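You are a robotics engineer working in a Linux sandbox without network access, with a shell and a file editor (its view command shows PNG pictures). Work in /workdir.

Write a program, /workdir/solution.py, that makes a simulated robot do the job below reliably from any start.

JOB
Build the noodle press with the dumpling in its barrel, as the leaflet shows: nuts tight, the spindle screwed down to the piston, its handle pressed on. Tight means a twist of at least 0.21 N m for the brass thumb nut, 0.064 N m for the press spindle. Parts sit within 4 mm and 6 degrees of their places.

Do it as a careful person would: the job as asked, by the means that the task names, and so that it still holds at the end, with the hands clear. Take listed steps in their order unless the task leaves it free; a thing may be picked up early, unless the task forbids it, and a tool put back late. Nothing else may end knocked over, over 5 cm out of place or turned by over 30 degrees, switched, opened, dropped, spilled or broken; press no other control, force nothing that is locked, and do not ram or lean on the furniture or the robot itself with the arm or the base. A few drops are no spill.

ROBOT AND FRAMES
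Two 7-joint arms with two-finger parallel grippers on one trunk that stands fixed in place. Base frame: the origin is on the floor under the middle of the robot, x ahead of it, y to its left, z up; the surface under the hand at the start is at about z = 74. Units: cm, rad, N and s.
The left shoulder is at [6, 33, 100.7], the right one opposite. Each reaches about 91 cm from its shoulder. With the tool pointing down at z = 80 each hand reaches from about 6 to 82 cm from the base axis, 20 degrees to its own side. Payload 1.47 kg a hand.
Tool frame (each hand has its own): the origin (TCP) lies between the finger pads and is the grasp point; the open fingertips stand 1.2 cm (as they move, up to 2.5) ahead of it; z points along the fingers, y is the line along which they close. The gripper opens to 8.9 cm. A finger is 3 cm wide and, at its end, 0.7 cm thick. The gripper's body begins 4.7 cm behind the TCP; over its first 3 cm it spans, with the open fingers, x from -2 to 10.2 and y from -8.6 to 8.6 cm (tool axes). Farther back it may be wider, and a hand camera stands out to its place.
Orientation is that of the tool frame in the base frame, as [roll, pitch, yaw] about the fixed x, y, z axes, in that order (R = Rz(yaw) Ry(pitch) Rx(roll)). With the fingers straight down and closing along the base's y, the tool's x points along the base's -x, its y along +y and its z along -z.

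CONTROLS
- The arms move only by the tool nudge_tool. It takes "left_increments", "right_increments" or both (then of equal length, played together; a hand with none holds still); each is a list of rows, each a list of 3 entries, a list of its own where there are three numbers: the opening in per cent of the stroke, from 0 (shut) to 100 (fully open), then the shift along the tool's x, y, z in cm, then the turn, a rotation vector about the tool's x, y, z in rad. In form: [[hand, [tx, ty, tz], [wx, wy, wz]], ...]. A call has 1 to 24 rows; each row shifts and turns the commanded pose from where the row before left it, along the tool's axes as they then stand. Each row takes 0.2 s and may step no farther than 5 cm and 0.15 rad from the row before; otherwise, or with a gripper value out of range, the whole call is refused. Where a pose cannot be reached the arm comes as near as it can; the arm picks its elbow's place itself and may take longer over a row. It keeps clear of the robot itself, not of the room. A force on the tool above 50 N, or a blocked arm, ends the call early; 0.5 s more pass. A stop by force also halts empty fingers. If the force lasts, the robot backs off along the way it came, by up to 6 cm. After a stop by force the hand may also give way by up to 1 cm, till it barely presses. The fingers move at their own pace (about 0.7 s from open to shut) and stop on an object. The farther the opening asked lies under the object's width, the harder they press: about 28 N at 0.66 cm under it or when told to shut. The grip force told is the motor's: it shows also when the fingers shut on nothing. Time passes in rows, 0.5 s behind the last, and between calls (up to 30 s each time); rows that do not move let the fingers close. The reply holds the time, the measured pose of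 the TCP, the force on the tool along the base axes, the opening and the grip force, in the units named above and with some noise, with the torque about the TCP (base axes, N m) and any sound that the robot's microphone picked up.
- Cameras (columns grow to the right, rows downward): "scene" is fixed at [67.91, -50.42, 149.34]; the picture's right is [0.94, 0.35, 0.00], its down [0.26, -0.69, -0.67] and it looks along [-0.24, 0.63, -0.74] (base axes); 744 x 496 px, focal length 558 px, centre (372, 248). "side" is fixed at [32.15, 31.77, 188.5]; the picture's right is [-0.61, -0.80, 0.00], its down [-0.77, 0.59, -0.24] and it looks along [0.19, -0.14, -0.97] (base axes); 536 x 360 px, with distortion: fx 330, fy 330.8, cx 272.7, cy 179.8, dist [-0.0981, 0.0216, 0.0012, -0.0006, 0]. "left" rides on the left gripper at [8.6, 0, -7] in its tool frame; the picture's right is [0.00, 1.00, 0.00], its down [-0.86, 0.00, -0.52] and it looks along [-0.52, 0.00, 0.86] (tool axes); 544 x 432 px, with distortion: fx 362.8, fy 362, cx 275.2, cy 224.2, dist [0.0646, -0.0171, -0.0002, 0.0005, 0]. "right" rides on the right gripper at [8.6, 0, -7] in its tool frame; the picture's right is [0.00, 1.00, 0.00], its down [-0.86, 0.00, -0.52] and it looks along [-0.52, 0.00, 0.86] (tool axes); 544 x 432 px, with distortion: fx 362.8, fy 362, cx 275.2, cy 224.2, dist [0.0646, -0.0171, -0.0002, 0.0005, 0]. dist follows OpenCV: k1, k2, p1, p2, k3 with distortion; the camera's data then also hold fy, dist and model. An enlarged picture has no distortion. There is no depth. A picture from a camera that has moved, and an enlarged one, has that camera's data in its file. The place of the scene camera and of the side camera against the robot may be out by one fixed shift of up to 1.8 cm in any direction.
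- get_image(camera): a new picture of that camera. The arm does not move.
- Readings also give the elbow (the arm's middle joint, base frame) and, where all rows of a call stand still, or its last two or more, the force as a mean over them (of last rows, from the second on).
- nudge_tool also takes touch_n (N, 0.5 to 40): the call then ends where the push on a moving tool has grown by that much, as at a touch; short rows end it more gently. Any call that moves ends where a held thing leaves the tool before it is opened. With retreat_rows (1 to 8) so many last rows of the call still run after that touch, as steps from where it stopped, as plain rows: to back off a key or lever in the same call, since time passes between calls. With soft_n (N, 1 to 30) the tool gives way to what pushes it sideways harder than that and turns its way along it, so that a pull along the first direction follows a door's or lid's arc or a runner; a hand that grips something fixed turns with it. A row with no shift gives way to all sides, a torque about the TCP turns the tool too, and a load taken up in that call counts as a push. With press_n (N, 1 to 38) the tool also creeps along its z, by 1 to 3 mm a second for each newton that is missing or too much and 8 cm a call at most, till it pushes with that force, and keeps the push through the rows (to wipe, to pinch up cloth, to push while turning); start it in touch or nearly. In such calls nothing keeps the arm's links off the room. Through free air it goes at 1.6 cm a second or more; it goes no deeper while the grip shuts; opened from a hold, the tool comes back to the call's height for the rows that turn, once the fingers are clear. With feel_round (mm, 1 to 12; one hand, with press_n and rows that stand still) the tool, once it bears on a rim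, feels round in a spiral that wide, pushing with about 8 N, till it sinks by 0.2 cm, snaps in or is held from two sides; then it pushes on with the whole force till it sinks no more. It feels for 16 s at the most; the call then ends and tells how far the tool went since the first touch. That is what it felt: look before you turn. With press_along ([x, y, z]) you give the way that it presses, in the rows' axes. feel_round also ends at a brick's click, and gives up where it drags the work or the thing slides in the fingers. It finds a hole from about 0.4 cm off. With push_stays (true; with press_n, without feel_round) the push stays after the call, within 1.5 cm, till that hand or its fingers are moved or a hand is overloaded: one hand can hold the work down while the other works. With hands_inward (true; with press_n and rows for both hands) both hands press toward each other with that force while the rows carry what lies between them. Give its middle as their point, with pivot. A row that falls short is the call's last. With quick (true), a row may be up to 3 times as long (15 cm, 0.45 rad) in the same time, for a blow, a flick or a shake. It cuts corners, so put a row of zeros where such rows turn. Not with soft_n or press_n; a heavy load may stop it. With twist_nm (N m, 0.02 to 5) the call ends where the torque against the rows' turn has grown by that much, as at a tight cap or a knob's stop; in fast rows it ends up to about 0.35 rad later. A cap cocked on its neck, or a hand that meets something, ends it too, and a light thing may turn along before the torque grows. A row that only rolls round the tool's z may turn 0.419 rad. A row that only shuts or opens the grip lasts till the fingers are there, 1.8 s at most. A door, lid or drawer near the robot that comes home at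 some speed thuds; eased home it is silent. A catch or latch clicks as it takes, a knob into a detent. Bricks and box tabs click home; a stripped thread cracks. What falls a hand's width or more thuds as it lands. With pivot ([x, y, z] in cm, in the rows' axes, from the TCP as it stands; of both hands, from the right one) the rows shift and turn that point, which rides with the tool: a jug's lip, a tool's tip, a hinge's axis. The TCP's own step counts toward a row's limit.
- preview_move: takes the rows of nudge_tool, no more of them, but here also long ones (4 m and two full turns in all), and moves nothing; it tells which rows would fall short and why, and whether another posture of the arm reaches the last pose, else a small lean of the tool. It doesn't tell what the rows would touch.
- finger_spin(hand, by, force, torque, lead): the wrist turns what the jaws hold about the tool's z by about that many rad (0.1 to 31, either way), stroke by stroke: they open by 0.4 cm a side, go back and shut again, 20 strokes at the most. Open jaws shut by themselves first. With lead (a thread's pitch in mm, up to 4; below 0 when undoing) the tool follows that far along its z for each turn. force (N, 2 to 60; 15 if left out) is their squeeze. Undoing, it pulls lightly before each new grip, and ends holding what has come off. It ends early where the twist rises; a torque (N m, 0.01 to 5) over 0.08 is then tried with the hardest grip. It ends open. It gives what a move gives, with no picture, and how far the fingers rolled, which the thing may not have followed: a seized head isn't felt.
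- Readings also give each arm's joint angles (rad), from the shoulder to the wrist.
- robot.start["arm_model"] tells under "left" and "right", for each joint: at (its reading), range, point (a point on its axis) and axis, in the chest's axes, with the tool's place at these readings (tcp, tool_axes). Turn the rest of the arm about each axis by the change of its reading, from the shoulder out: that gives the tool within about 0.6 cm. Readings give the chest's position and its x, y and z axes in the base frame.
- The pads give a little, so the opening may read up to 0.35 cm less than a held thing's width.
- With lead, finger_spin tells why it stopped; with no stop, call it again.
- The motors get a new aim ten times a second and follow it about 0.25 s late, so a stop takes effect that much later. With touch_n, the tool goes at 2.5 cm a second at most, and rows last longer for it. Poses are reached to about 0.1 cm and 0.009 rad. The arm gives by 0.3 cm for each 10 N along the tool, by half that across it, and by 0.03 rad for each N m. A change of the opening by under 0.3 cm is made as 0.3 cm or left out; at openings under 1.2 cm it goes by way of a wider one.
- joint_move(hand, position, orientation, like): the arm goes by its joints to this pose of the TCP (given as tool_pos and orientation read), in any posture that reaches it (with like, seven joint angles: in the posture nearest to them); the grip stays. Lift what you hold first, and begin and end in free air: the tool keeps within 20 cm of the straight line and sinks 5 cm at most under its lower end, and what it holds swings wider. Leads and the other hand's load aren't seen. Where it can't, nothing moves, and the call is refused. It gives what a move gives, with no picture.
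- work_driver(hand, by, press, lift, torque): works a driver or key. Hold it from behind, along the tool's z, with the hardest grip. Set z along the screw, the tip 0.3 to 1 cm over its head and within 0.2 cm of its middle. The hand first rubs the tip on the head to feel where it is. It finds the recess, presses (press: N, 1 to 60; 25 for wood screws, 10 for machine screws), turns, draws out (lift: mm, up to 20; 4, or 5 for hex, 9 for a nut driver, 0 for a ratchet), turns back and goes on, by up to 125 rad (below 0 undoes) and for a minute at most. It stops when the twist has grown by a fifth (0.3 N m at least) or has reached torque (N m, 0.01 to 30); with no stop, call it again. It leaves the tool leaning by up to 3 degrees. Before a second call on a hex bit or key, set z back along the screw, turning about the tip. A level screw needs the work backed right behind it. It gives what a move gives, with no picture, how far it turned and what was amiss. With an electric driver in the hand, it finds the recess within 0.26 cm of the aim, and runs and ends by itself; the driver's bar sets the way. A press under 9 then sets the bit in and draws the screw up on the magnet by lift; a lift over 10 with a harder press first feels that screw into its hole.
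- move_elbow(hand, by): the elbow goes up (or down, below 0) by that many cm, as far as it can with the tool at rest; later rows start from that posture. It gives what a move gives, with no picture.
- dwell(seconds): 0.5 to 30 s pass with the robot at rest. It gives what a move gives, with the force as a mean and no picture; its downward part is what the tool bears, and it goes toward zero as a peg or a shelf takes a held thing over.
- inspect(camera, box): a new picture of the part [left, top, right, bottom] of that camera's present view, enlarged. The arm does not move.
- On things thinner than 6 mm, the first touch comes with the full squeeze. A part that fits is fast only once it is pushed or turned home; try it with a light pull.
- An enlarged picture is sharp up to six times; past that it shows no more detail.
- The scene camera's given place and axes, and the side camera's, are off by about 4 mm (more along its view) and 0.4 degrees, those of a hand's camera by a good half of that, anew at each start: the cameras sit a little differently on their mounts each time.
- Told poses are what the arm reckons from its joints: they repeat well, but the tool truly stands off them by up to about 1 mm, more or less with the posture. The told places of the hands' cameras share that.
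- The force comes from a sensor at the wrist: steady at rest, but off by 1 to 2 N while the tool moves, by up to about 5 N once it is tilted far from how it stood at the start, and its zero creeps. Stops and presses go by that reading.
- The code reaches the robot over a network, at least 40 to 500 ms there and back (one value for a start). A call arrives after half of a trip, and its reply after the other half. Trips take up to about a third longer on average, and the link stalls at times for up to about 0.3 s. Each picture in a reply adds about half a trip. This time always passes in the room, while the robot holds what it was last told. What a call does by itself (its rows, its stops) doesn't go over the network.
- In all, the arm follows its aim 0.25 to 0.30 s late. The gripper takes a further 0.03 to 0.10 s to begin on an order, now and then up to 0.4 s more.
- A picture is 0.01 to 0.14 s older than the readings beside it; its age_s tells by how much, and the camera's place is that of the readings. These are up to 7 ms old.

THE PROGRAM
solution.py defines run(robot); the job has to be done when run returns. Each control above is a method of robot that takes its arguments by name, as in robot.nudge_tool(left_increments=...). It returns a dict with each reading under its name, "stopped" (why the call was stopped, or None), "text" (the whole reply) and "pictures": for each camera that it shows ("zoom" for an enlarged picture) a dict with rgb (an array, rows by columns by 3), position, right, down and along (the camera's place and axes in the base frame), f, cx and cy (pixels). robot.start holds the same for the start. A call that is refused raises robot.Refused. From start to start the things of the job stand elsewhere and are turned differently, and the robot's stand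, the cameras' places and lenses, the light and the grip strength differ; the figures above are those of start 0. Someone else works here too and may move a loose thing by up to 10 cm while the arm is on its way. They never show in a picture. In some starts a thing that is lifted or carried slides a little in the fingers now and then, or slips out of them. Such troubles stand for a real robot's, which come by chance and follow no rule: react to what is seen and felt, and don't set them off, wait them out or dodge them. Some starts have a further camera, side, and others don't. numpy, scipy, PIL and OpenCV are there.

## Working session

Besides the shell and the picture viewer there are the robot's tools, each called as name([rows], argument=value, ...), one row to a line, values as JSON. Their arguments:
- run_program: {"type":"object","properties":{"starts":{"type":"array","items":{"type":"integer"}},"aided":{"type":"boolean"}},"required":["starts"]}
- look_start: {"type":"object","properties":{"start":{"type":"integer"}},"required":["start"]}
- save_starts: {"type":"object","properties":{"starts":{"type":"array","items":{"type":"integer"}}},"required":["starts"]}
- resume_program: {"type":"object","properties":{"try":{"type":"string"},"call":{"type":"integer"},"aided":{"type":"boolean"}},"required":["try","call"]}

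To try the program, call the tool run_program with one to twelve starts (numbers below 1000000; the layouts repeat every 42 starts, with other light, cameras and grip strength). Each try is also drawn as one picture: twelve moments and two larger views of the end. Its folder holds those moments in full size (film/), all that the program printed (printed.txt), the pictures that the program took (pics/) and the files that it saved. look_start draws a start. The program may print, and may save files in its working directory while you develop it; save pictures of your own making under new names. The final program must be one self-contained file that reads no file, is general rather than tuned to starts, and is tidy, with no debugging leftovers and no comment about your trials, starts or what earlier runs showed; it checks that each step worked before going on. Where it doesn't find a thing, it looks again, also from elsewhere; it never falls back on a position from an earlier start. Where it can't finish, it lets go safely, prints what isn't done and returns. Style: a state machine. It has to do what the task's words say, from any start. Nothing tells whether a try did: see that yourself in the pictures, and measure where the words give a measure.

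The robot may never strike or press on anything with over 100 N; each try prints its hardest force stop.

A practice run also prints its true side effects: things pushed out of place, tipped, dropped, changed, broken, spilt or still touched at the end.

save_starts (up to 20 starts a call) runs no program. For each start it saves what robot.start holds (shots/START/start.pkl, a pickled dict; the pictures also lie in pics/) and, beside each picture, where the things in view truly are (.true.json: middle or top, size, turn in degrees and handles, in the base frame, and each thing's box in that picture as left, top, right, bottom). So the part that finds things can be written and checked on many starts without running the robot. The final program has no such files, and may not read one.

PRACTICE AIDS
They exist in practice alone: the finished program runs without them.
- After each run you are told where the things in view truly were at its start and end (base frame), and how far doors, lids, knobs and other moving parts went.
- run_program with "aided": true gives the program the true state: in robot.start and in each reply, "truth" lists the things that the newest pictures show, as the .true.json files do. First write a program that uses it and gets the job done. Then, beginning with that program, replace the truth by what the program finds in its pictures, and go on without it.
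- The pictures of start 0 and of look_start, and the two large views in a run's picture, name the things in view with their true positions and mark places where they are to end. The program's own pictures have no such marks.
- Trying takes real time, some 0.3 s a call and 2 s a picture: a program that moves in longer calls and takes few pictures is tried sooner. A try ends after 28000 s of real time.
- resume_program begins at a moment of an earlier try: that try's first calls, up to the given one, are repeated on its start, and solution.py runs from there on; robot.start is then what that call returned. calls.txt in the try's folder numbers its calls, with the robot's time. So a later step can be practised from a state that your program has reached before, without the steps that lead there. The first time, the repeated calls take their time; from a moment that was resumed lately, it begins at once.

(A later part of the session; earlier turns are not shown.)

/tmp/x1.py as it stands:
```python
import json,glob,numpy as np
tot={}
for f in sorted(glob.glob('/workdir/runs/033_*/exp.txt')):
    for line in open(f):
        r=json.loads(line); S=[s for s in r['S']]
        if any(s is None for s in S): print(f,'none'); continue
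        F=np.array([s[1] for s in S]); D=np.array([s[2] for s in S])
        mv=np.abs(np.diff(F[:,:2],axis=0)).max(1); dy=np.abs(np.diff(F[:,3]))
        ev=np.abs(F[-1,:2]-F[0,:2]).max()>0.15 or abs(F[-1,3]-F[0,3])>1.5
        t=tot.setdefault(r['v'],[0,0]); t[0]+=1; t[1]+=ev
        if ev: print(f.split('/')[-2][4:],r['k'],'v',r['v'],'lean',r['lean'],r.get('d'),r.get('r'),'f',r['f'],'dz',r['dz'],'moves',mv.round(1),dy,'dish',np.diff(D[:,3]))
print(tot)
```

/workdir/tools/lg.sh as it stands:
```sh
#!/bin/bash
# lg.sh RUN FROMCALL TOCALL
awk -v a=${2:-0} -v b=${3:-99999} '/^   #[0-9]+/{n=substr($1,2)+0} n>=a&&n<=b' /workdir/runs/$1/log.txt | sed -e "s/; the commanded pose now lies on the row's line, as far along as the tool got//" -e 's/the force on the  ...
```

```bash
cd /workdir; bash tools/lg.sh 041_start34 58 135 | cut -c1-230 | grep -v "REACH\|CHOOSE"
```

```text
 TRUE press leg [75.9, 8.2, 90.7] 0.0 1 [80.7, 100.6]
 track leg d[-0.07 -0.14 -0.02] r[-0.44 0.29 -0.] -> [75.84 8.38 80.69] yaw 90.0 like 0.51
 track foot+ d[0.04 0.21 -0.] r[0. 0. 0.26] -> [66.15 10.14 74.] yaw 0.3 like 0.77
 #59 [172.9] R nudge 14 {touch_n: 7} p[73.09 9.56 94.75] f[-0.4 -0.1 -1.5] t[0.03 -0.05 -0.04] w0.81 g28.5 q[0.96 1.15 -0.35] 
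 TRUE press leg [73.4, 10.0, 88.1] 1.0 1 [78.1, 98.0]
 track leg d[-0.11 0.08 0.04] r[-0.13 0.1 0.02] -> [73.24 10.13 78.13] yaw 90.5 like 0.60
SEAT leg call 60 t 173 
 #61 [175.3] R nudge 2 {touch_n: 7} p[73.04 9.64 94.34] f[-0.6 -0.1 -1.4] t[0.02 -0.06 -0.06] w0.81 g28.0 q[0.98 1.17 -0.32] 
 #62 [179.6] R nudge 16 {touch_n: 5} p[73. 9.58 92.88] f[-0.5 0. -1.3] t[0. 0. -0.03] w0.81 g27.6 q[0.97 1.19 -0.32] 
 #63 [182.8] R nudge 15 {touch_n: 4} p[73. 9.62 92.13] f[-0.3 0.1 0.6] t[0. 0. -0.03] w0.81 g28.2 q[0.96 1.19 -0.32] stopped in row 12 : TOUCH
 gap 0.01
RELEASE leg call 63 t 183 
 #64 [184.3] R nudge 1 p[73. 9.62 92.13] f[-0.2 0.1 0.2] t[0.01 -0.03 -0.04] w2.99 g0.1 q[0.96 1.19 -0.32] 
 #65 [186.6] R nudge 6 p[70.17 4.66 98.66] f[-0.4 0. -0.2] t[0.05 -0.07 -0.05] w2.99 g0.0 q[1.08 1.45 -0.32] 
CHECK leg call 65 t 187 
 TRUE press leg [73.4, 10.0, 85.4] 0.0 0 [75.5, 95.4]
 #67 [189.8] R nudge 7 p[70.37 8.37 109.46] f[-0.5 0.2 0.1] t[0. -0.07 -0.06] w2.99 g0.1 q[0.75 0.8 0.21] 
 TRUE press leg [73.4, 10.0, 85.4] 0.0 0 [75.5, 95.4]
 track foot+ d[-0.03 -0.01 -0.] r[0. 0. -0.14] -> [66.13 10.13 74.] yaw 0.2 like 0.69
 track leg d[0.13 0.07 0.22] r[0.37 -0.55 -0.] -> [73.46 10.23 75.72] yaw 0.2 like 0.58
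 #69 [193.3] R nudge 1 p[70.44 8.3 109.43] f[-0.4 0.1 -0.1] t[0.02 -0.07 -0.04] w2.99 g0.2 q[0.75 0.8 0.21] 
 #70 [196.3] R nudge 10 p[73.03 -13.4 101.74] f[-0.3 0.2 0.] t[-0.01 -0.05 -0.02] w2.99 g0.1 q[0.43 1.28 1.24] 
 TRUE press leg [77.2, -16.0, 84.4] -90.0 0 [74.5, 94.4]
 track leg d[0.05 -0.06 0.] r[0. 0. 0.] -> [77.27 -15.85 74.5] yaw 0.0 like 0.78
 #72 [199.0] R nudge 3 p[73.08 -13.36 98.55] f[-0.6 0.2 0.1] t[0. -0.08 0.] w2.99 g0.2 q[0.41 1.33 1.28] 
 TRUE press leg [77.2, -16.0, 84.4] -90.0 0 [74.5, 94.4]
 track leg d[-0.02 0.03 0.] r[0. 0. 0.] -> [77.24 -15.81 74.5] yaw 0.0 like 0.81
GRASP leg call 73 t 199 
 #74 [204.8] R nudge 19 {touch_n: 7} p[76.8 -15.59 91.18] f[-0.4 0.3 0.2] t[-0.01 -0.05 -0.01] w2.99 g0.1 q[0.39 1.27 1.29] 
 #75 [206.2] R nudge 1 p[76.79 -15.58 91.2] f[-0.5 0.2 0.4] t[0.01 -0.05 0.] w0.81 g28.1 q[0.39 1.27 1.29] 
 #76 [208.3] R nudge 5 p[76.81 -15.54 94.75] f[-0.4 0.1 -1.6] t[0.02 -0.06 0.] w0.81 g28.0 q[0.4 1.23 1.24] 
ALIGN leg call 76 t 208 
 #77 [212.0] R nudge 12 p[59.42 16.4 97.26] f[-0.4 0.1 -1.3] t[0.02 -0.03 -0.02] w0.81 g28.0 q[0.54 1.2 1.22] 
 TRUE press leg [60.0, 16.2, 90.5] -60.0 0 [80.6, 100.5]
 track leg d[0.02 -0. 0.05] r[0.05 0.24 -0.] -> [60. 16.38 80.61] yaw 30.4 like 0.43
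 track foot+ d[0.09 0.02 -0.] r[0. 0. 0.3] -> [66.22 10.16 74.] yaw 0.5 like 0.75
 #79 [217.0] R nudge 13 {touch_n: 7} p[62.06 16.39 94.69] f[-0.2 0.3 -1.7] t[-0.01 -0.04 -0.04] w0.81 g27.7 q[0.55 1.12 1.2] 
 TRUE press leg [62.6, 16.3, 88.0] -60.0 0 [78.1, 98.0]
 track leg d[-0.03 0.02 -0.04] r[0.01 -0.17 0.] -> [62.61 16.36 78.01] yaw 30.3 like 0.54
SEAT leg call 80 t 217 
 #81 [219.3] R nudge 2 {touch_n: 7} p[62.01 16.31 94.46] f[-0.1 0.2 -1.5] t[0. -0.01 -0.04] w0.81 g28.2 q[0.55 1.13 1.21] 
 #82 [223.6] R nudge 16 {touch_n: 5} p[62.03 16.38 92.76] f[-0.4 0.1 -1.4] t[0.06 -0.03 0.] w0.81 g27.6 q[0.54 1.15 1.23] 
 #83 [226.8] R nudge 14 {touch_n: 4} p[62.02 16.4 92.19] f[0.1 0.1 0.5] t[0.02 -0.11 -0.02] w0.81 g28.1 q[0.53 1.16 1.24] stopped in row 11 : TOUCH
 gap 0.01
RELEASE leg call 83 t 227 
 #84 [228.3] R nudge 1 p[62.02 16.4 92.18] f[-0.4 0.2 0.3] t[0. -0.04 -0.03] w2.99 g0.0 q[0.53 1.16 1.24] 
 #85 [230.5] R nudge 6 p[57.64 16.24 99.62] f[-0.3 0. -0.1] t[0.02 -0.04 -0.02] w2.99 g0.0 q[0.57 1.24 1.23] 
CHECK leg call 85 t 230 
 TRUE press leg [62.6, 16.3, 85.4] -60.0 0 [75.5, 95.4]
 #87 [233.4] R nudge 5 p[61.79 14.94 109.69] f[-0.1 0. 0.2] t[0.04 -0.01 -0.01] w2.99 g0.1 q[0.53 0.71 0.99] 
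 TRUE press leg [62.6, 16.3, 85.4] -60.0 0 [75.5, 95.4]
 track foot+ d[0.01 0. -0.] r[0. 0. -0.33] -> [66.22 10.16 74.] yaw 0.2 like 0.71
 track leg d[-0.06 -0.06 0.02] r[-0.39 0.36 0.] -> [62.55 16.33 75.52] yaw 120.2 like 0.61
 track leg d[0.03 -0. 0.07] r[-0. -0.29 0.] -> [73.46 10.18 75.57] yaw 0.2 like 0.54
 #89 [237.5] R nudge 1 p[61.78 14.97 109.68] f[-0.2 0. 0.3] t[0.04 -0.01 -0.01] w2.99 g0.1 q[0.53 0.71 0.99] 
 #90 [241.3] R nudge 13 p[74.68 -23.41 102.38] f[-0.3 -0.2 -0.1] t[0.04 -0.05 -0.01] w2.99 g0.0 q[0.64 1.12 0.37] 
 TRUE press leg [77.2, -23.5, 84.4] -90.0 0 [74.5, 94.4]
 track leg d[0. -0.02 0.] r[0. 0. 0.] -> [77.26 -23.33 74.5] yaw 0.0 like 0.57
 #92 [243.8] R nudge 3 p[74.76 -23.31 99.35] f[-0.1 -0.1 0.1] t[0.03 -0.02 -0.01] w2.99 g0.0 q[0.64 1.21 0.38] 
 TRUE press leg [77.2, -23.5, 84.4] -90.0 0 [74.5, 94.4]
 track leg d[0.08 0.03 0.] r[0. 0. 0.] -> [77.34 -23.3 74.5] yaw 0.0 like 0.60
GRASP leg call 93 t 244 
 #94 [249.6] R nudge 19 {touch_n: 7} p[77.03 -23.29 90.99] f[-0.4 -0.1 -0.1] t[0.02 -0.08 -0.01] w2.99 g0.0 q[0.57 1.21 0.4] 
 #95 [251.1] R nudge 1 p[77.02 -23.31 91.01] f[-0.5 -0.4 -0.1] t[0.02 -0.09 -0.01] w0.81 g28.0 q[0.57 1.21 0.4] 
 #96 [253.1] R nudge 5 p[77.04 -23.29 94.58] f[-0.2 0. -1.5] t[0.01 -0.04 -0.02] w0.81 g27.9 q[0.58 1.15 0.37] 
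ALIGN leg call 96 t 253 
 #97 [256.6] R nudge 11 p[62.47 3.71 100.12] f[-0.3 -0.3 -1.7] t[0.07 -0.04 -0.02] w0.81 g27.9 q[0.93 1.28 -0.24] 
 TRUE press leg [62.6, 3.8, 93.6] -30.0 0 [83.6, 103.5]
 track leg d[-0.04 -0.1 -0.05] r[0.28 -0.14 -0.] -> [62.61 3.88 83.56] yaw 60.1 like 0.58
 track foot+ d[-0.05 -0.01 0.] r[0. 0. -0.04] -> [66.17 10.15 74.] yaw 0.1 like 0.70
 #99 [262.4] R nudge 16 {touch_n: 7} p[62.56 3.81 94.66] f[-0.3 -0.3 -1.5] t[0.05 -0.05 -0.01] w0.81 g27.7 q[0.89 1.39 -0.22] 
 TRUE press leg [62.7, 3.9, 88.1] -30.0 0 [78.2, 98.1]
 track leg d[-0.07 0.06 0.] r[0.13 0.14 0.] -> [62.66 4.02 78.11] yaw 60.1 like 0.66
SEAT leg call 100 t 262 
 #101 [264.6] R nudge 2 {touch_n: 7} p[62.56 3.87 94.28] f[-0.4 -0.3 -1.4] t[0.06 -0.05 -0.02] w0.81 g27.7 q[0.88 1.39 -0.22] 
 #102 [268.9] R nudge 16 {touch_n: 5} p[62.57 3.87 92.82] f[-0.1 -0.2 -1.4] t[0.04 0.01 -0.01] w0.81 g28.0 q[0.87 1.41 -0.21] 
 #103 [272.3] R nudge 15 {touch_n: 4} p[62.57 3.9 92.] f[-0.4 -0.2 0.5] t[0.05 -0.02 -0.01] w0.81 g27.5 q[0.86 1.42 -0.21] stopped in row 12 : TOUCH
 gap -0.06
RELEASE leg call 103 t 272 
 #104 [274.0] R nudge 1 p[62.56 3.91 92.] f[-0.3 -0.3 0.4] t[0.04 -0.05 -0.02] w2.99 g0.0 q[0.86 1.42 -0.21] 
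 #105 [275.9] R nudge 6 p[62.08 3.29 97.54] f[0.6 0. 3.9] t[-0.07 0.06 -0.01] w3.13 g0.4 q[0.9 1.37 -0.24] stops so far: 1, the hardest at 127 N | stopped in row 5 : the force on the tool passed its limit at 127 N (the readings ar
CHECK leg call 105 t 276 
 TRUE press leg [62.5, 5.2, 85.4] -34.0 0 [75.5, 95.4]
 #107 [279.1] R nudge 7 p[63.75 3.93 108.5] f[-0.2 -0.4 0.3] t[0.05 -0.03 -0.01] w2.99 g0.1 q[1.09 1.25 -0.61] stops so far: 1, the hardest at 127 N
 #108 [280.6] R nudge 2 p[63.81 4.31 109.64] f[-0.2 -0.5 0.1] t[0.09 -0.04 -0.02] w2.99 g0.0 q[1.07 1.18 -0.6] stops so far: 1, the hardest at 127 N
 TRUE press leg [62.5, 5.2, 85.4] -34.0 0 [75.5, 95.4]
 track foot+ d[0.32 1.13 0.] r[0. 0. -4.27] -> [66.49 11.28 74.] yaw -4.2 like 0.51
 track leg d[-0.11 0.05 -0.13] r[0.51 0.42 0.] -> [62.34 5.38 75.37] yaw -124.2 like 0.37
 track leg d[0. 0. 0.] r[0. 0. 0.] -> [63.35 17.76 75.5] yaw 115.9 like 0.00
 track leg d[0.02 -0. -0.1] r[-0.19 -0.1 0.] -> [73.69 10.76 75.4] yaw -4.2 like 0.62
 #110 [285.2] L nudge 1 p[43.93 58.96 109.92] f[0.3 0.2 0.4] t[-0.04 0.03 0.] w3.48 g0.0 q[-0.39 1.73 0.02] stops so far: 1, the hardest at 127 N
 #111 [290.4] R nudge 20 p[43.92 -58.96 109.91] f[0. -0.1 0.4] t[0.02 -0.01 -0.01] w2.99 g0.1 q[0.82 1.73 -0.06] stops so far: 1, the hardest at 127 N
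 #112 [293.5] L nudge 10 p[55.75 49.16 83.11] f[0.2 0.3 0.4] t[-0.05 0.02 0.] w3.48 g0.1 q[-0.24 2. 0.14] stops so far: 1, the hardest at 127 N
 TRUE three-cornered plate [55.6, 52.7, 74.8] -89.0 0 [74.4, 75.2]
 track plate d[-0.02 0.02 -0.] r[0. 0. 0.05] -> [53.76 52.54 74.4] yaw 1.2 like 0.96
 #114 [296.1] L nudge 3 p[55.83 49.15 80.24] f[0.1 0.2 0.5] t[-0.04 0.01 0.01] w3.48 g0.2 q[-0.23 2.02 0.14] stops so far: 1, the hardest at 127 N
 TRUE three-cornered plate [55.6, 52.7, 74.8] -89.0 0 [74.4, 75.2]
 track plate d[0.05 0.02 -0.] r[0. 0. -0.01] -> [53.81 52.56 74.4] yaw 1.2 like 0.95
GRASP plate call 115 t 296 
 #116 [299.6] L nudge 8 {touch_n: 7} p[55.81 49.22 77.04] f[0.1 0. 0.4] t[-0.02 0.01 0.] w3.48 g0.0 q[-0.21 2.03 0.12] stops so far: 1, the hardest at 127 N
 #117 [301.1] L nudge 1 p[55.82 49.22 77.07] f[0.8 -0.2 0.6] t[0.04 0.04 -0.05] w2.49 g28.3 q[-0.21 2.03 0.12] stops so far: 1, the hardest at 127 N
 #118 [303.1] L nudge 5 p[55.81 49.24 80.51] f[-0.2 0.2 -3.9] t[-0.18 -0.12 0.] w2.49 g27.5 q[-0.23 2.02 0.13] stops so far: 1, the hardest at 127 N
ALIGN plate call 118 t 303 
 #119 [308.4] L nudge 19 p[65.57 11.38 101.62] f[0.2 0.3 -3.7] t[-0.05 0.19 0.01] w2.49 g27.8 q[0.23 1.06 -1.23] stops so far: 1, the hardest at 127 N
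 TRUE three-cornered plate [68.5, 9.6, 99.3] 147.0 0 [98.9, 99.7]
 track plate d[-0.01 -0.06 -0.03] r[0.05 0.01 0.28] -> [69.48 11.04 98.92] yaw -123.7 like 0.81
 track foot+ d[0.04 -0.22 -0.] r[0. 0. -0.5] -> [66.53 11.07 74.] yaw -4.6 like 0.52
 fit leg+ d[-0. -0. -0.] r[0. 0. -0.01] -> [73.7 10.48 75.5] top [73.7 10.48 95.4] yaw -4.7 like 0.55
 #121 [313.7] L nudge 14 {touch_n: 7} p[62.62 11.53 98.99] f[0.2 0.1 -3.7] t[-0.02 0.2 0.01] w2.49 g27.8 q[0.24 1.35 -1.24] stops so far: 1, the hardest at 127 N
 TRUE three-cornered plate [65.5, 9.6, 96.7] 146.0 0 [96.2, 97.1]
 track plate d[-0.06 -0.12 -0.03] r[0.03 0.01 0.11] -> [66.45 11. 96.25] yaw -124.6 like 0.83
SEAT plate call 122 t 314 
 #123 [316.0] L nudge 2 {touch_n: 7} p[62.67 11.5 98.65] f[0.1 0.2 -3.8] t[-0.03 0.17 0.01] w2.49 g27.8 q[0.24 1.36 -1.24] stops so far: 1, the hardest at 127 N
 #124 [320.3] L nudge 16 {touch_n: 5} p[62.63 11.6 97.15] f[0.1 0.3 -3.9] t[-0.03 0.18 0.01] w2.49 g27.9 q[0.24 1.4 -1.24] stops so far: 1, the hardest at 127 N
 #125 [325.8] L nudge 22 {touch_n: 10} p[62.66 11.43 86.54] f[0.1 0.5 -3.7] t[-0.01 0.2 0.01] w2.49 g27.8 q[0.23 1.58 -1.22] stops so far: 1, the hardest at 127 N
 #126 [329.8] L nudge 15 {touch_n: 8} p[62.69 11.44 85.63] f[-0.4 0.5 -2.5] t[0. 0.07 0.02] w2.49 g27.7 q[0.23 1.61 -1.22] stops so far: 1, the hardest at 127 N | stopped in row 15 : TOUCH; the commanded pose now lies on the rows 
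 gap -0.25
RELEASE plate call 126 t 330 
 #127 [331.3] L nudge 1 p[62.67 11.4 85.7] f[0.2 0.3 0.4] t[-0.06 0.04 0.01] w3.48 g0.0 q[0.23 1.59 -1.22] stops so far: 1, the hardest at 127 N
 #128 [332.9] L nudge 3 p[62.67 11.44 88.8] f[0.2 0.1 0.5] t[-0.03 0.03 0.] w3.48 g0.0 q[0.24 1.55 -1.22] stops so far: 1, the hardest at 127 N
CHECK plate call 128 t 333 
 TRUE three-cornered plate [65.4, 9.8, 83.1] 147.0 17 [79.7, 86.4]
 #130 [336.6] L nudge 9 p[68.46 7.79 98.89] f[0.1 0. 0.4] t[-0.03 0.02 0.] w3.48 g0.1 q[0.13 0.73 -0.63] stops so far: 1, the hardest at 127 N
 TRUE three-cornered plate [65.4, 9.8, 83.1] 147.0 17 [79.7, 86.4]
 track foot+ d[-0.06 -0. 0.] r[0. 0. -1.9] -> [66.47 11.06 74.] yaw -6.6 like 0.39
 fit plate d[0.07 0.14 -0.12] r[-3.82 -2.86 -0.] -> [66.53 11.2 83.08] top [66.49 11.25 83.87] yaw -6.6 like 0.46
 #132 [340.8] L nudge 1 p[68.45 7.77 98.93] f[0.2 0.1 0.5] t[-0.04 0.03 0.] w7.77 g0.1 q[0.13 0.73 -0.63] stops so far: 1, the hardest at 127 N
 #133 [344.3] L nudge 12 p[65.66 31.37 84.32] f[0.2 0. 0.4] t[-0.02 0.02 0.] w7.77 g0.2 q[0.08 1.65 -0.98] stops so far: 1, the hardest at 127 N
 TRUE holed die cup [65.8, 31.4, 75.6] -89.0 0 [74.4, 76.8]
 track cup d[0.02 0.01 0.] r[0. 0. 0.] -> [65.71 31.28 74.4] yaw 0.0 like 0.87
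 #135 [346.8] L nudge 3 p[65.73 31.25 81.37] f[0.2 0.4 0.5] t[-0.07 0.02 0.01] w7.77 g0.0 q[0.08 1.66 -0.99] stops so far: 1, the hardest at 127 N
```

```bash
cd /workdir; grep -n "127\|force stop\|above" runs/041_start34/log.txt | cut -c1-420 | head; grep -n "stop" runs/041_start34/calls.txt | head
```

```text
207:   #105 [275.9] R nudge 6  p[62.08  3.29 97.54] f[0.6 0.  3.9] t[-0.07  0.06 -0.01] w3.13 g0.4 q[ 0.9   1.37 -0.24] stops so far: 1, the hardest at 127 N | stopped in row 5 (right hand): the force on the tool passed its limit at 127 N (the readings are from after the stop); the commanded pose is now the measured on
211:   #107 [279.1] R nudge 7  p[ 63.75   3.93 108.5 ] f[-0.2 -0.4  0.3] t[ 0.05 -0.03 -0.01] w2.99 g0.1 q[ 1.09  1.25 -0.61] stops so far: 1, the hardest at 127 N
212:   #108 [280.6] R nudge 2  p[ 63.81   4.31 109.64] f[-0.2 -0.5  0.1] t[ 0.09 -0.04 -0.02] w2.99 g0.0 q[ 1.07  1.18 -0.6 ] stops so far: 1, the hardest at 127 N
221:   #110 [285.2] L nudge 1  p[ 43.93  58.96 109.92] f[0.3 0.2 0.4] t[-0.04  0.03  0.  ] w3.48 g0.0 q[-0.39  1.73  0.02] stops so far: 1, the hardest at 127 N
222:   #111 [290.4] R nudge 20  p[ 43.92 -58.96 109.91] f[ 0.  -0.1  0.4] t[ 0.02 -0.01 -0.01] w2.99 g0.1 q[ 0.82  1.73 -0.06] stops so far: 1, the hardest at 127 N
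223:   #112 [293.5] L nudge 10  p[55.75 49.16 83.11] f[0.2 0.3 0.4] t[-0.05  0.02  0.  ] w3.48 g0.1 q[-0.24  2.    0.14] stops so far: 1, the hardest at 127 N
227:   #114 [296.1] L nudge 3  p[55.83 49.15 80.24] f[0.1 0.2 0.5] t[-0.04  0.01  0.01] w3.48 g0.2 q[-0.23  2.02  0.14] stops so far: 1, the hardest at 127 N
232:   #116 [299.6] L nudge 8 {'touch_n': 7} p[55.81 49.22 77.04] f[0.1 0.  0.4] t[-0.02  0.01  0.  ] w3.48 g0.0 q[-0.21  2.03  0.12] stops so far: 1, the hardest at 127 N
233:   #117 [301.1] L nudge 1  p[55.82 49.22 77.07] f[ 0.8 -0.2  0.6] t[ 0.04  0.04 -0.05] w2.49 g28.3 q[-0.21  2.03  0.12] stops so far: 1, the hardest at 127 N
234:   #118 [303.1] L nudge 5  p[55.81 49.24 80.51] f[-0.2  0.2 -3.9] t[-0.18 -0.12  0.  ] w2.49 g27.5 q[-0.23  2.02  0.13] stops so far: 1, the hardest at 127 N
```

```bash
cd /workdir; cat > /tmp/x5.py <<'EOF'
import json,glob,numpy as np,collections
R=[]
for f in sorted(glob.glob('/workdir/runs/034_*/exp.txt')):
    for line in open(f):
        r=json.loads(line); S=r['S']
        if any(s is None or len(s)<4 for s in S) or not r['k']: continue
        F=np.array([s[1] for s in S]); D=np.array([s[2] for s in S]); Lg=np.array([s[3] for s in S])
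        mv=np.hypot(*(F[-1,:2]-F[0,:2])); bad=Lg[-1,4]>3 or Lg[-1,2]>85.7
        r['ev']=mv>0.2 or abs(F[-1,3]-F[0,3])>1.5 or bad; r['run']=f.split('/')[-2][9:]
        r['yaw0']=(Lg[0,3]-F[0,3]+45)%90-45; r['yaw1']=(Lg[-1,3]-F[-1,3]+45)%90-45; r['tilt0']=Lg[0,4]; r['z0']=Lg[0,2]; r['n']=len(S)
        r['dishmv']=abs(D[-1,3]-D[0,3])>0.5
        r['S1']=np.hypot(*(F[1,:2]-F[0,:2])); r['mv']=mv
        R.append(r)
def tab(name,key,sel=lambda r:True):
    c=collections.defaultdict(lambda:[0,0])
    for r in R:
        if sel(r): k=key(r); c[k][0]+=int(r['ev']); c[k][1]+=1
    print(name,' '.join(f'{k}:{a}/{b}' for k,(a,b) in sorted(c.items())))
tab('yaw0',lambda r:int(r['yaw0'])); tab('yaw1',lambda r:int(r['yaw1'])); tab('tilt0',lambda r:int(r['tilt0'])); tab('z0',lambda r:float(r['z0']))
tab('ryaw',lambda r:int(round(r['r'][2]))); tab('rtilt',lambda r:round(float(np.hypot(*r['r'][:2]))*5)/5); tab('d',lambda r:round(float(np.hypot(*r['d'][:2]))*30))
tab('run',lambda r:r['run']); tab('v,tilt',lambda r:(r['v'],int(r['tilt0']))); tab('flat',lambda r:round(float(np.hypot(*r['f'][:2]))*2)/2); tab('tz',lambda r:round(r['t'][2]*50))
tab('n',lambda r:r['n']); tab('dish',lambda r:bool(r['dishmv']))
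tab('yaw0|v03',lambda r:int(r['yaw0']),lambda r:r['v'] in(0,3))
print([(round(r['S1'],1),round(r['mv'],1),r['n']) for r in R if r['ev']])
EOF
python3 /tmp/x5.py | sed 's/np.float64//g'; head -c 900 runs/034_start18/exp.txt; ls /tmp/x1.py dev
```

```text
yaw0 -2:2/66 -1:8/178 0:13/317 1:16/186 2:3/55
yaw1 -2:0/20 -1:3/152 0:34/464 1:5/146 2:0/20
tilt0 0:14/404 1:27/389 2:1/9
z0 85.4:0/2 85.5:23/553 85.6:3/42 85.7:1/20 85.8:8/118 85.9:7/65 86.0:0/2
ryaw -4:0/3 -3:1/12 -2:2/59 -1:6/172 0:11/311 1:12/165 2:7/70 3:2/8 4:1/2
rtilt 0.0:2/71 0.2:8/232 0.4:20/333 0.6:9/116 0.8:3/44 1.0:0/6
d 0:1/44 1:7/220 2:19/321 3:11/166 4:3/39 5:1/11 6:0/1
run 10:4/84 16:1/6 17:3/84 18:2/84 19:1/7 20:7/84 21:3/84 22:2/47 23:4/84 24:4/70 26:7/84 7:4/84
v,tilt (0, 0):3/112 (0, 1):5/86 (1, 0):3/116 (1, 1):5/86 (2, 0):7/120 (2, 1):8/82 (3, 0):1/56 (3, 1):9/135 (3, 2):1/9
flat 0.0:3/100 0.5:23/457 1.0:16/188 1.5:0/45 2.0:0/11 2.5:0/1
tz -3:0/1 -2:0/13 -1:2/54 0:33/551 1:5/127 2:2/54 3:0/1 4:0/1
n 2:0/748 3:34/46 4:6/6 5:2/2
dish False:10/763 True:32/39
yaw0|v03 -2:0/22 -1:4/92 0:5/170 1:9/94 2:1/20
[((0.4), (0.4), 3), ((0.3), (0.3), 3), ((0.8), (0.8), 3), ((0.8), (1.5), 4), ((0.2), (0.2), 3), ((1.0), (1.0), 3), ((0.5), (0.5), 3), ((1.1), (1.7), 4), ((1.1), (3.0), 5), ((0.4), (0.4), 3), ((0.5), (0.5), 3), ((1.2), (0.3), 4), ((0.3), (0.3), 3), ((0.9), (0.9), 3), ((0.3), (0.3), 3), ((0.4), (0.4), 3), ((1.2), (1.2), 3), ((0.9), (0.9), 3), ((1.7), (1.7), 3), ((0.7), (0.7), 3), ((0.3), (0.3), 3), ((1.1), (1.1), 3), ((0.7), (0.7), 3), ((0.2), (0.2), 3), ((1.1), (1.1), 3), ((1.5), (1.5), 3), ((0.5), (0.5), 3), ((0.5), (0.5), 3), ((0.2), (0.2), 3), ((0.3), (0.3), 3), ((0.5), (0.5), 3), ((0.2), (0.2), 3), ((0.8), (1.0), 4), ((1.0), (1.3), 4), ((0.3), (0.3), 3), ((0.5), (0.5), 3), ((0.3), (0.3), 3), ((0.4),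 (1.9), 5), ((0.6), (0.6), 3), ((0.3), (0.3), 3), ((0.8), (0.9), 4), ((0.2), (0.2), 3)]
{"k": 0, "v": 0, "lean": 15, "f": [-0.2, -0.1, 11.1], "t": [-0.02, 0.12, 0.02], "S": [[146.3, [61.2, 20.0, 75.6, -90.0, 0], [61.3, 20.1, 76.2, -71.0, 0], [68.4, 20.0, 85.5, -90.0, 0]], [149.6, [61.2, 20.0, 75.6, -90.0, 0], [61.3, 20.1, 76.2, -71.0, 0], [68.4, 20.0, 85.4, -90.0, 0]]]}
{"k": 1, "v": 1, "lean": 15, "d": [-0.0, -0.09, 0.0], "r": [0.6, 0.2, 0.8], "dz": 0.05, "f": [-0.1, 0.2, -1.4], "t": [-0.02, -0.01, 0.01], "S": [[155.1, [61.2, 20.0, 75.6, -90.0, 0], [61.3, 20.1, 76.2, -71.0, 0], [68.4, 19.9, 85.5, -90.0, 1]], [157.2, [62.2, 19.5, 75.7, -89.0, 1], [62.2, 19.4, 76.4, -77.0, 0], [69.4, 19.3, 85.6, -89.0, 2]], [158.3, [64.0, 19.1, 75.7, -90.0, 0], [63.9, 19.1, 76.4, -72.0, 1], [71.2, 18.9, 85.6, -90.0, 1]], [159.5, [64.2, 19.5, 75.6, -89.0, 0], [64.1, 19.5, 76.2, -67.0, 0], [71.4, 19.7, 85.5, -89.0, 0]], [160.7, [64.2, 19.5, 75.6, -89.0, 0], [64.1, 19.5, 76.2, -67.0, 0], [71.4,/tmp/x1.py

dev:
base0.py
base1.py
t1.py
t10.py
t11.py
t12.py
t13.py
t14.py
t15.py
t16.py
t2.py
t3.py
t4.py
t5.py
t6.py
t7.py
t8.py
t9.py
x1.py
x2.py
x3.py
x4.py
z_debug.py
```

```bash
cd /workdir; for s in 39 33 36; do echo "== $s"; grep -A9 "^RELEASE leg" runs/041_start$s/log.txt | grep -v "get_i\|^--" | cut -c1-150 | sed 's/  */ /g'; done
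```

```text
== 39
RELEASE leg call 62 t 151 
 #63 [152.0] L nudge 1 p[68.11 15.53 92.2 ] f[ 0.4 -0.6 -0.9] t[ 0.03 0.01 -0.01] w2.99 g0.0 q[ 0.59 1.78 -1.07] 
 #64 [153.8] L nudge 6 p[65.88 19.37 99.7 ] f[ 0.3 -0.6 -0.9] t[ 0.03 0. -0.01] w2.99 g0.2 q[ 0.62 1.79 -1.13] 
CHECK leg call 64 t 154 
 TRUE press leg [68.4, 15.0, 85.4] -90.0 0 [75.5, 95.4]
 #66 [155.7] L nudge 5 p[ 66.53 17.88 109.43] f[ 0.5 -0.7 -0.9] t[ 0.05 0.02 -0.01] w2.99 g0.1 q[ 0.6 1.56 -0.92] 
 TRUE press leg [68.4, 15.0, 85.4] -90.0 0 [75.5, 95.4]
 track foot+ d[-0. 0.06 -0. ] r[0. 0. 0.05] -> [61.28 15.15 74. ] yaw -0.1 like 0.76
RELEASE leg call 83 t 193 
 #84 [194.4] R nudge 1 p[57.55 20.67 92.2 ] f[-1.2 0.1 -0.9] t[ 0.05 -0.19 -0.08] w2.99 g0.0 q[ 0.77 1.34 -0.37] 
 #85 [196.2] R nudge 6 p[56.31 16.47 99.72] f[-1.4 0.3 -0.9] t[ 0.02 -0.23 -0.12] w2.99 g0.0 q[ 0.88 1.46 -0.41] 
CHECK leg call 85 t 196 
 TRUE press leg [57.6, 21.3, 85.4] 30.0 0 [75.5, 95.4]
 #87 [198.1] R nudge 5 p[ 60.01 16.2 109.66] f[-1.2 0.6 -0.7] t[-0.02 -0.18 -0.08] w2.99 g0.1 q[ 0.88 0.79 -0.65] 
 TRUE press leg [57.6, 21.3, 85.4] 30.0 0 [75.5, 95.4]
 track foot+ d[ 0.01 0. -0. ] r[0. 0. 0.19] -> [61.24 15.02 74. ] yaw 0.0 like 0.68
RELEASE leg call 103 t 232 
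 #104 [232.5] R nudge 1 p[57.67 8.95 92.14] f[-0.6 0. -0.4] t[ 0.02 -0.11 -0.03] w2.99 g0.1 q[ 0.73 1.51 -0.14] 
 #105 [234.4] R nudge 6 p[ 56.54 7.05 100.52] f[-0.7 -0.1 -0.6] t[ 0.04 -0.13 -0.03] w2.99 g0.0 q[ 0.79 1.47 -0.2 ] 
CHECK leg call 105 t 234 
 TRUE press leg [57.3, 8.3, 85.6] -36.0 1 [75.7, 95.6]
 #107 [236.6] R nudge 7 p[ 59.2 9.17 109.69] f[-1.1 0. -0.9] t[ 0.08 -0.17 -0.08] w2.99 g0.1 q[ 0.96 1.25 -0.66] 
 TRUE press leg [59.9, 7.6, 86.4] -42.0 13 [76.5, 96.4]
 track foot+ d[0. 0. 0.] r[0. 0. 0.] -> [61.2 15.06 74. ] yaw -0.1 like 0.00
RELEASE leg call 140 t 302 
 #141 [303.3] L nudge 1 p[57.72 7.49 92.07] f[ 0.2 -0.4 -0.2] t[0.07 0.02 0.01] w2.99 g0.1 q[ 2.05 1.93 -0.4 ] 
 #142 [305.2] L nudge 6 p[ 55.82 8.44 100.44] f[ 0.1 -0.4 -0.4] t[ 0.06 -0.01 0.01] w2.99 g0.0 q[ 1.79 1.9 -0.26] 
CHECK leg call 142 t 305 
 TRUE press leg [57.7, 7.4, 85.4] -41.0 0 [75.5, 95.4]
 #144 [307.1] L nudge 5 p[ 57.43 12.02 109.69] f[ 0.5 -0.3 -0.5] t[0.04 0.03 0.01] w2.99 g0.2 q[ 1.11 1.98 -0.29] 
 TRUE press leg [57.7, 7.4, 85.4] -41.0 0 [75.5, 95.4]
 track foot+ d[ 0.01 0.02 -0. ] r[0. 0. 0.08] -> [62.51 12.93 74. ] yaw -10.6 like 0.54
== 33
RELEASE leg call 64 t 178 
 #65 [179.9] R nudge 1 p[53.4 9.99 91.72] f[ 0.3 -0.3 -0.2] t[0.05 0.05 0. ] w2.99 g0.0 q[ 0.3 1.27 -0.21] 
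 #66 [182.2] R nudge 6 p[ 53.46 9.96 100.41] f[ 0.5 -0.2 -0.3] t[ 0.04 0.08 -0.01] w2.99 g0.2 q[ 0.3 1.03 -0.22] 
CHECK leg call 66 t 182 
 TRUE press leg [54.2, 9.7, 85.4] -91.0 0 [75.5, 95.4]
 #68 [185.2] R nudge 7 p[ 53.46 10.16 109.95] f[ 0.3 -0.2 -0.1] t[0.04 0.05 0.02] w2.99 g0.0 q[0.28 1.24 0.07] 
 TRUE press leg [54.2, 9.7, 85.4] -91.0 0 [75.5, 95.4]
 track foot+ d[ 0.76 -0.15 -0. ] r[ 0. 0. -1.33] -> [46.9 9.8 74. ] yaw -1.3 like 0.70
RELEASE leg call 84 t 222 
 #85 [223.3] R nudge 1 p[43.58 16.17 91.72] f[ 0.3 0. -0.2] t[0.01 0.04 0. ] w2.99 g0.1 q[ 0.41 1.42 -0.48] 
 #86 [225.6] R nudge 6 p[ 43.51 16.13 100.43] f[ 0.4 0.1 -0.5] t[ 0. 0.08 -0.01] w2.99 g0.0 q[ 0.43 1.21 -0.5 ] 
CHECK leg call 86 t 226 
 TRUE press leg [43.5, 16.2, 85.4] -61.0 0 [75.5, 95.4]
 #88 [228.2] R nudge 5 p[ 46.22 14.58 110.02] f[ 0.4 0. -0.5] t[0.02 0.06 0.01] w2.99 g0.0 q[ 0.49 1.24 -0.68] 
 TRUE press leg [43.5, 16.2, 85.4] -61.0 0 [75.5, 95.4]
 track foot+ d[ 0.01 0.05 -0. ] r[0. 0. 0.1] -> [46.95 9.8 74. ] yaw -1.3 like 0.68
RELEASE leg call 104 t 265 
 #105 [266.4] R nudge 1 p[43.3 3.74 91.77] f[ 0.3 0. -0.5] t[ 0. 0.05 -0.01] w2.99 g0.1 q[ 0.4 1.9 -0.18] 
 #106 [268.6] R nudge 6 p[ 43.38 3.71 100.51] f[ 0.5 0.1 -0.5] t[-0.01 0.08 -0.01] w2.99 g0.1 q[ 0.41 1.73 -0.21] 
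CHECK leg call 106 t 269 
 TRUE press leg [43.2, 3.7, 85.4] -30.0 0 [75.5, 95.4]
 #108 [271.9] R nudge 8 p[ 43.05 4.84 109.6 ] f[ 0.3 -0.1 -0.4] t[0.04 0.02 0.04] w2.99 g0.0 q[ 0.39 2.09 -0.1 ] 
 TRUE press leg [43.2, 3.7, 85.4] -30.0 0 [75.5, 95.4]
 track foot+ d[ 0.05 -0.02 0. ] r[ 0. 0. -0.99] -> [46.95 9.84 74. ] yaw -1.4 like 0.63
== 36
RELEASE leg call 62 t 149 
 #63 [150.3] L nudge 1 p[56.64 15.3 92.06] f[ 0.2 -0.1 0.6] t[0. 0.03 0. ] w3.0 g0.2 q[ 0.02 2.11 -0.59] 
 #64 [152.2] L nudge 6 p[ 55.01 16.83 100.48] f[ 0.3 -0.2 0.4] t[0.02 0.05 0. ] w3.0 g0.2 q[ 0.01 2.04 -0.58] 
CHECK leg call 64 t 152 
 TRUE press leg [58.1, 14.6, 86.4] -92.0 7 [76.4, 96.4]
 #66 [154.3] L nudge 6 p[ 55.03 18.17 109.47] f[0.2 0.3 0.3] t[-0.04 0.03 -0.01] w3.0 g0.1 q[-0.1 1.99 -1.07] 
 TRUE press leg [58.1, 14.6, 86.4] -92.0 7 [76.4, 96.4]
 track foot+ d[ 0.18 -0.41 -0. ] r[ 0. 0. -2.42] -> [49.85 14.78 74. ] yaw -2.2 like 0.65
RELEASE leg call 89 t 199 
 #90 [199.6] L nudge 1 p[57.02 14.34 91.61] f[ 0.5 -0.3 0.6] t[0.03 0.07 0. ] w3.0 g0.0 q[0.38 1.81 0.15] 
 #91 [201.5] L nudge 6 p[ 56.96 14.3 100.34] f[ 0.4 -0.2 0.3] t[ 0.02 0.06 -0.01] w3.0 g0.2 q[0.39 1.64 0.12] 
CHECK leg call 91 t 202 
 TRUE press leg [57.0, 14.5, 85.4] -92.0 0 [75.5, 95.4]
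 #93 [203.4] L nudge 5 p[ 57.25 14.51 109.83] f[0.3 0. 0.4] t[-0.03 0.05 -0.01] w3.0 g0.1 q[ 0.38 1.73 -0. ] 
 TRUE press leg [57.0, 14.5, 85.4] -92.0 0 [75.5, 95.4]
 track foot+ d[ 0.02 -0.01 -0. ] r[0. 0. 0.03] -> [49.83 14.76 74. ] yaw -2.3 like 0.74
RELEASE leg call 109 t 234 
 #110 [235.6] L nudge 1 p[46.46 21.46 92.14] f[ 0.6 -0.2 0.6] t[ 0.04 0.1 -0.03] w3.0 g0.1 q[ 0.46 2.34 -1.72] 
 #111 [237.5] L nudge 6 p[ 46.41 23.84 100.54] f[ 0.9 -0.2 0.3] t[ 0.04 0.12 -0.04] w3.0 g0.1 q[ 0.38 2.19 -1.72] 
CHECK leg call 111 t 238 
 TRUE press leg [46.4, 21.2, 85.4] -152.0 0 [75.5, 95.4]
 #113 [239.4] L nudge 5 p[ 49.65 22.88 109.53] f[0.7 0. 0.4] t[ 0.02 0.1 -0.06] w3.0 g0.0 q[ 0.28 1.84 -1.83] 
 TRUE press leg [46.4, 21.2, 85.4] -152.0 0 [75.5, 95.4]
 track foot+ d[-0. 0.02 -0. ] r[ 0. 0. -0.02] -> [49.85 14.75 74. ] yaw -2.3 like 0.72
RELEASE leg call 130 t 276 
 #131 [277.2] R nudge 1 p[45.92 8.75 91.71] f[-0.6 -0.1 0.2] t[ 0.03 -0.07 0. ] w3.0 g0.0 q[ 0.38 1.66 -0.09] 
 #132 [279.1] R nudge 6 p[ 45.92 8.77 100.41] f[-0.9 -0.4 -0.2] t[ 0.06 -0.11 0. ] w3.0 g0.0 q[ 0.39 1.48 -0.11] 
CHECK leg call 132 t 279 
 TRUE press leg [45.9, 8.7, 85.4] -32.0 0 [75.5, 95.4]
 #134 [281.6] R nudge 8 p[ 45.87 9.74 109.64] f[-1.3 -0.8 0.2] t[ 0.08 -0.11 -0.04] w3.0 g0.1 q[ 0.4 1.9 -0.01] 
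 TRUE press leg [45.9, 8.7, 85.4] -32.0 0 [75.5, 95.4]
 track foot+ d[ 0.01 0.08 -0. ] r[0. 0. 0.18] -> [49.76 14.88 74. ] yaw -2.3 like 0.64
```

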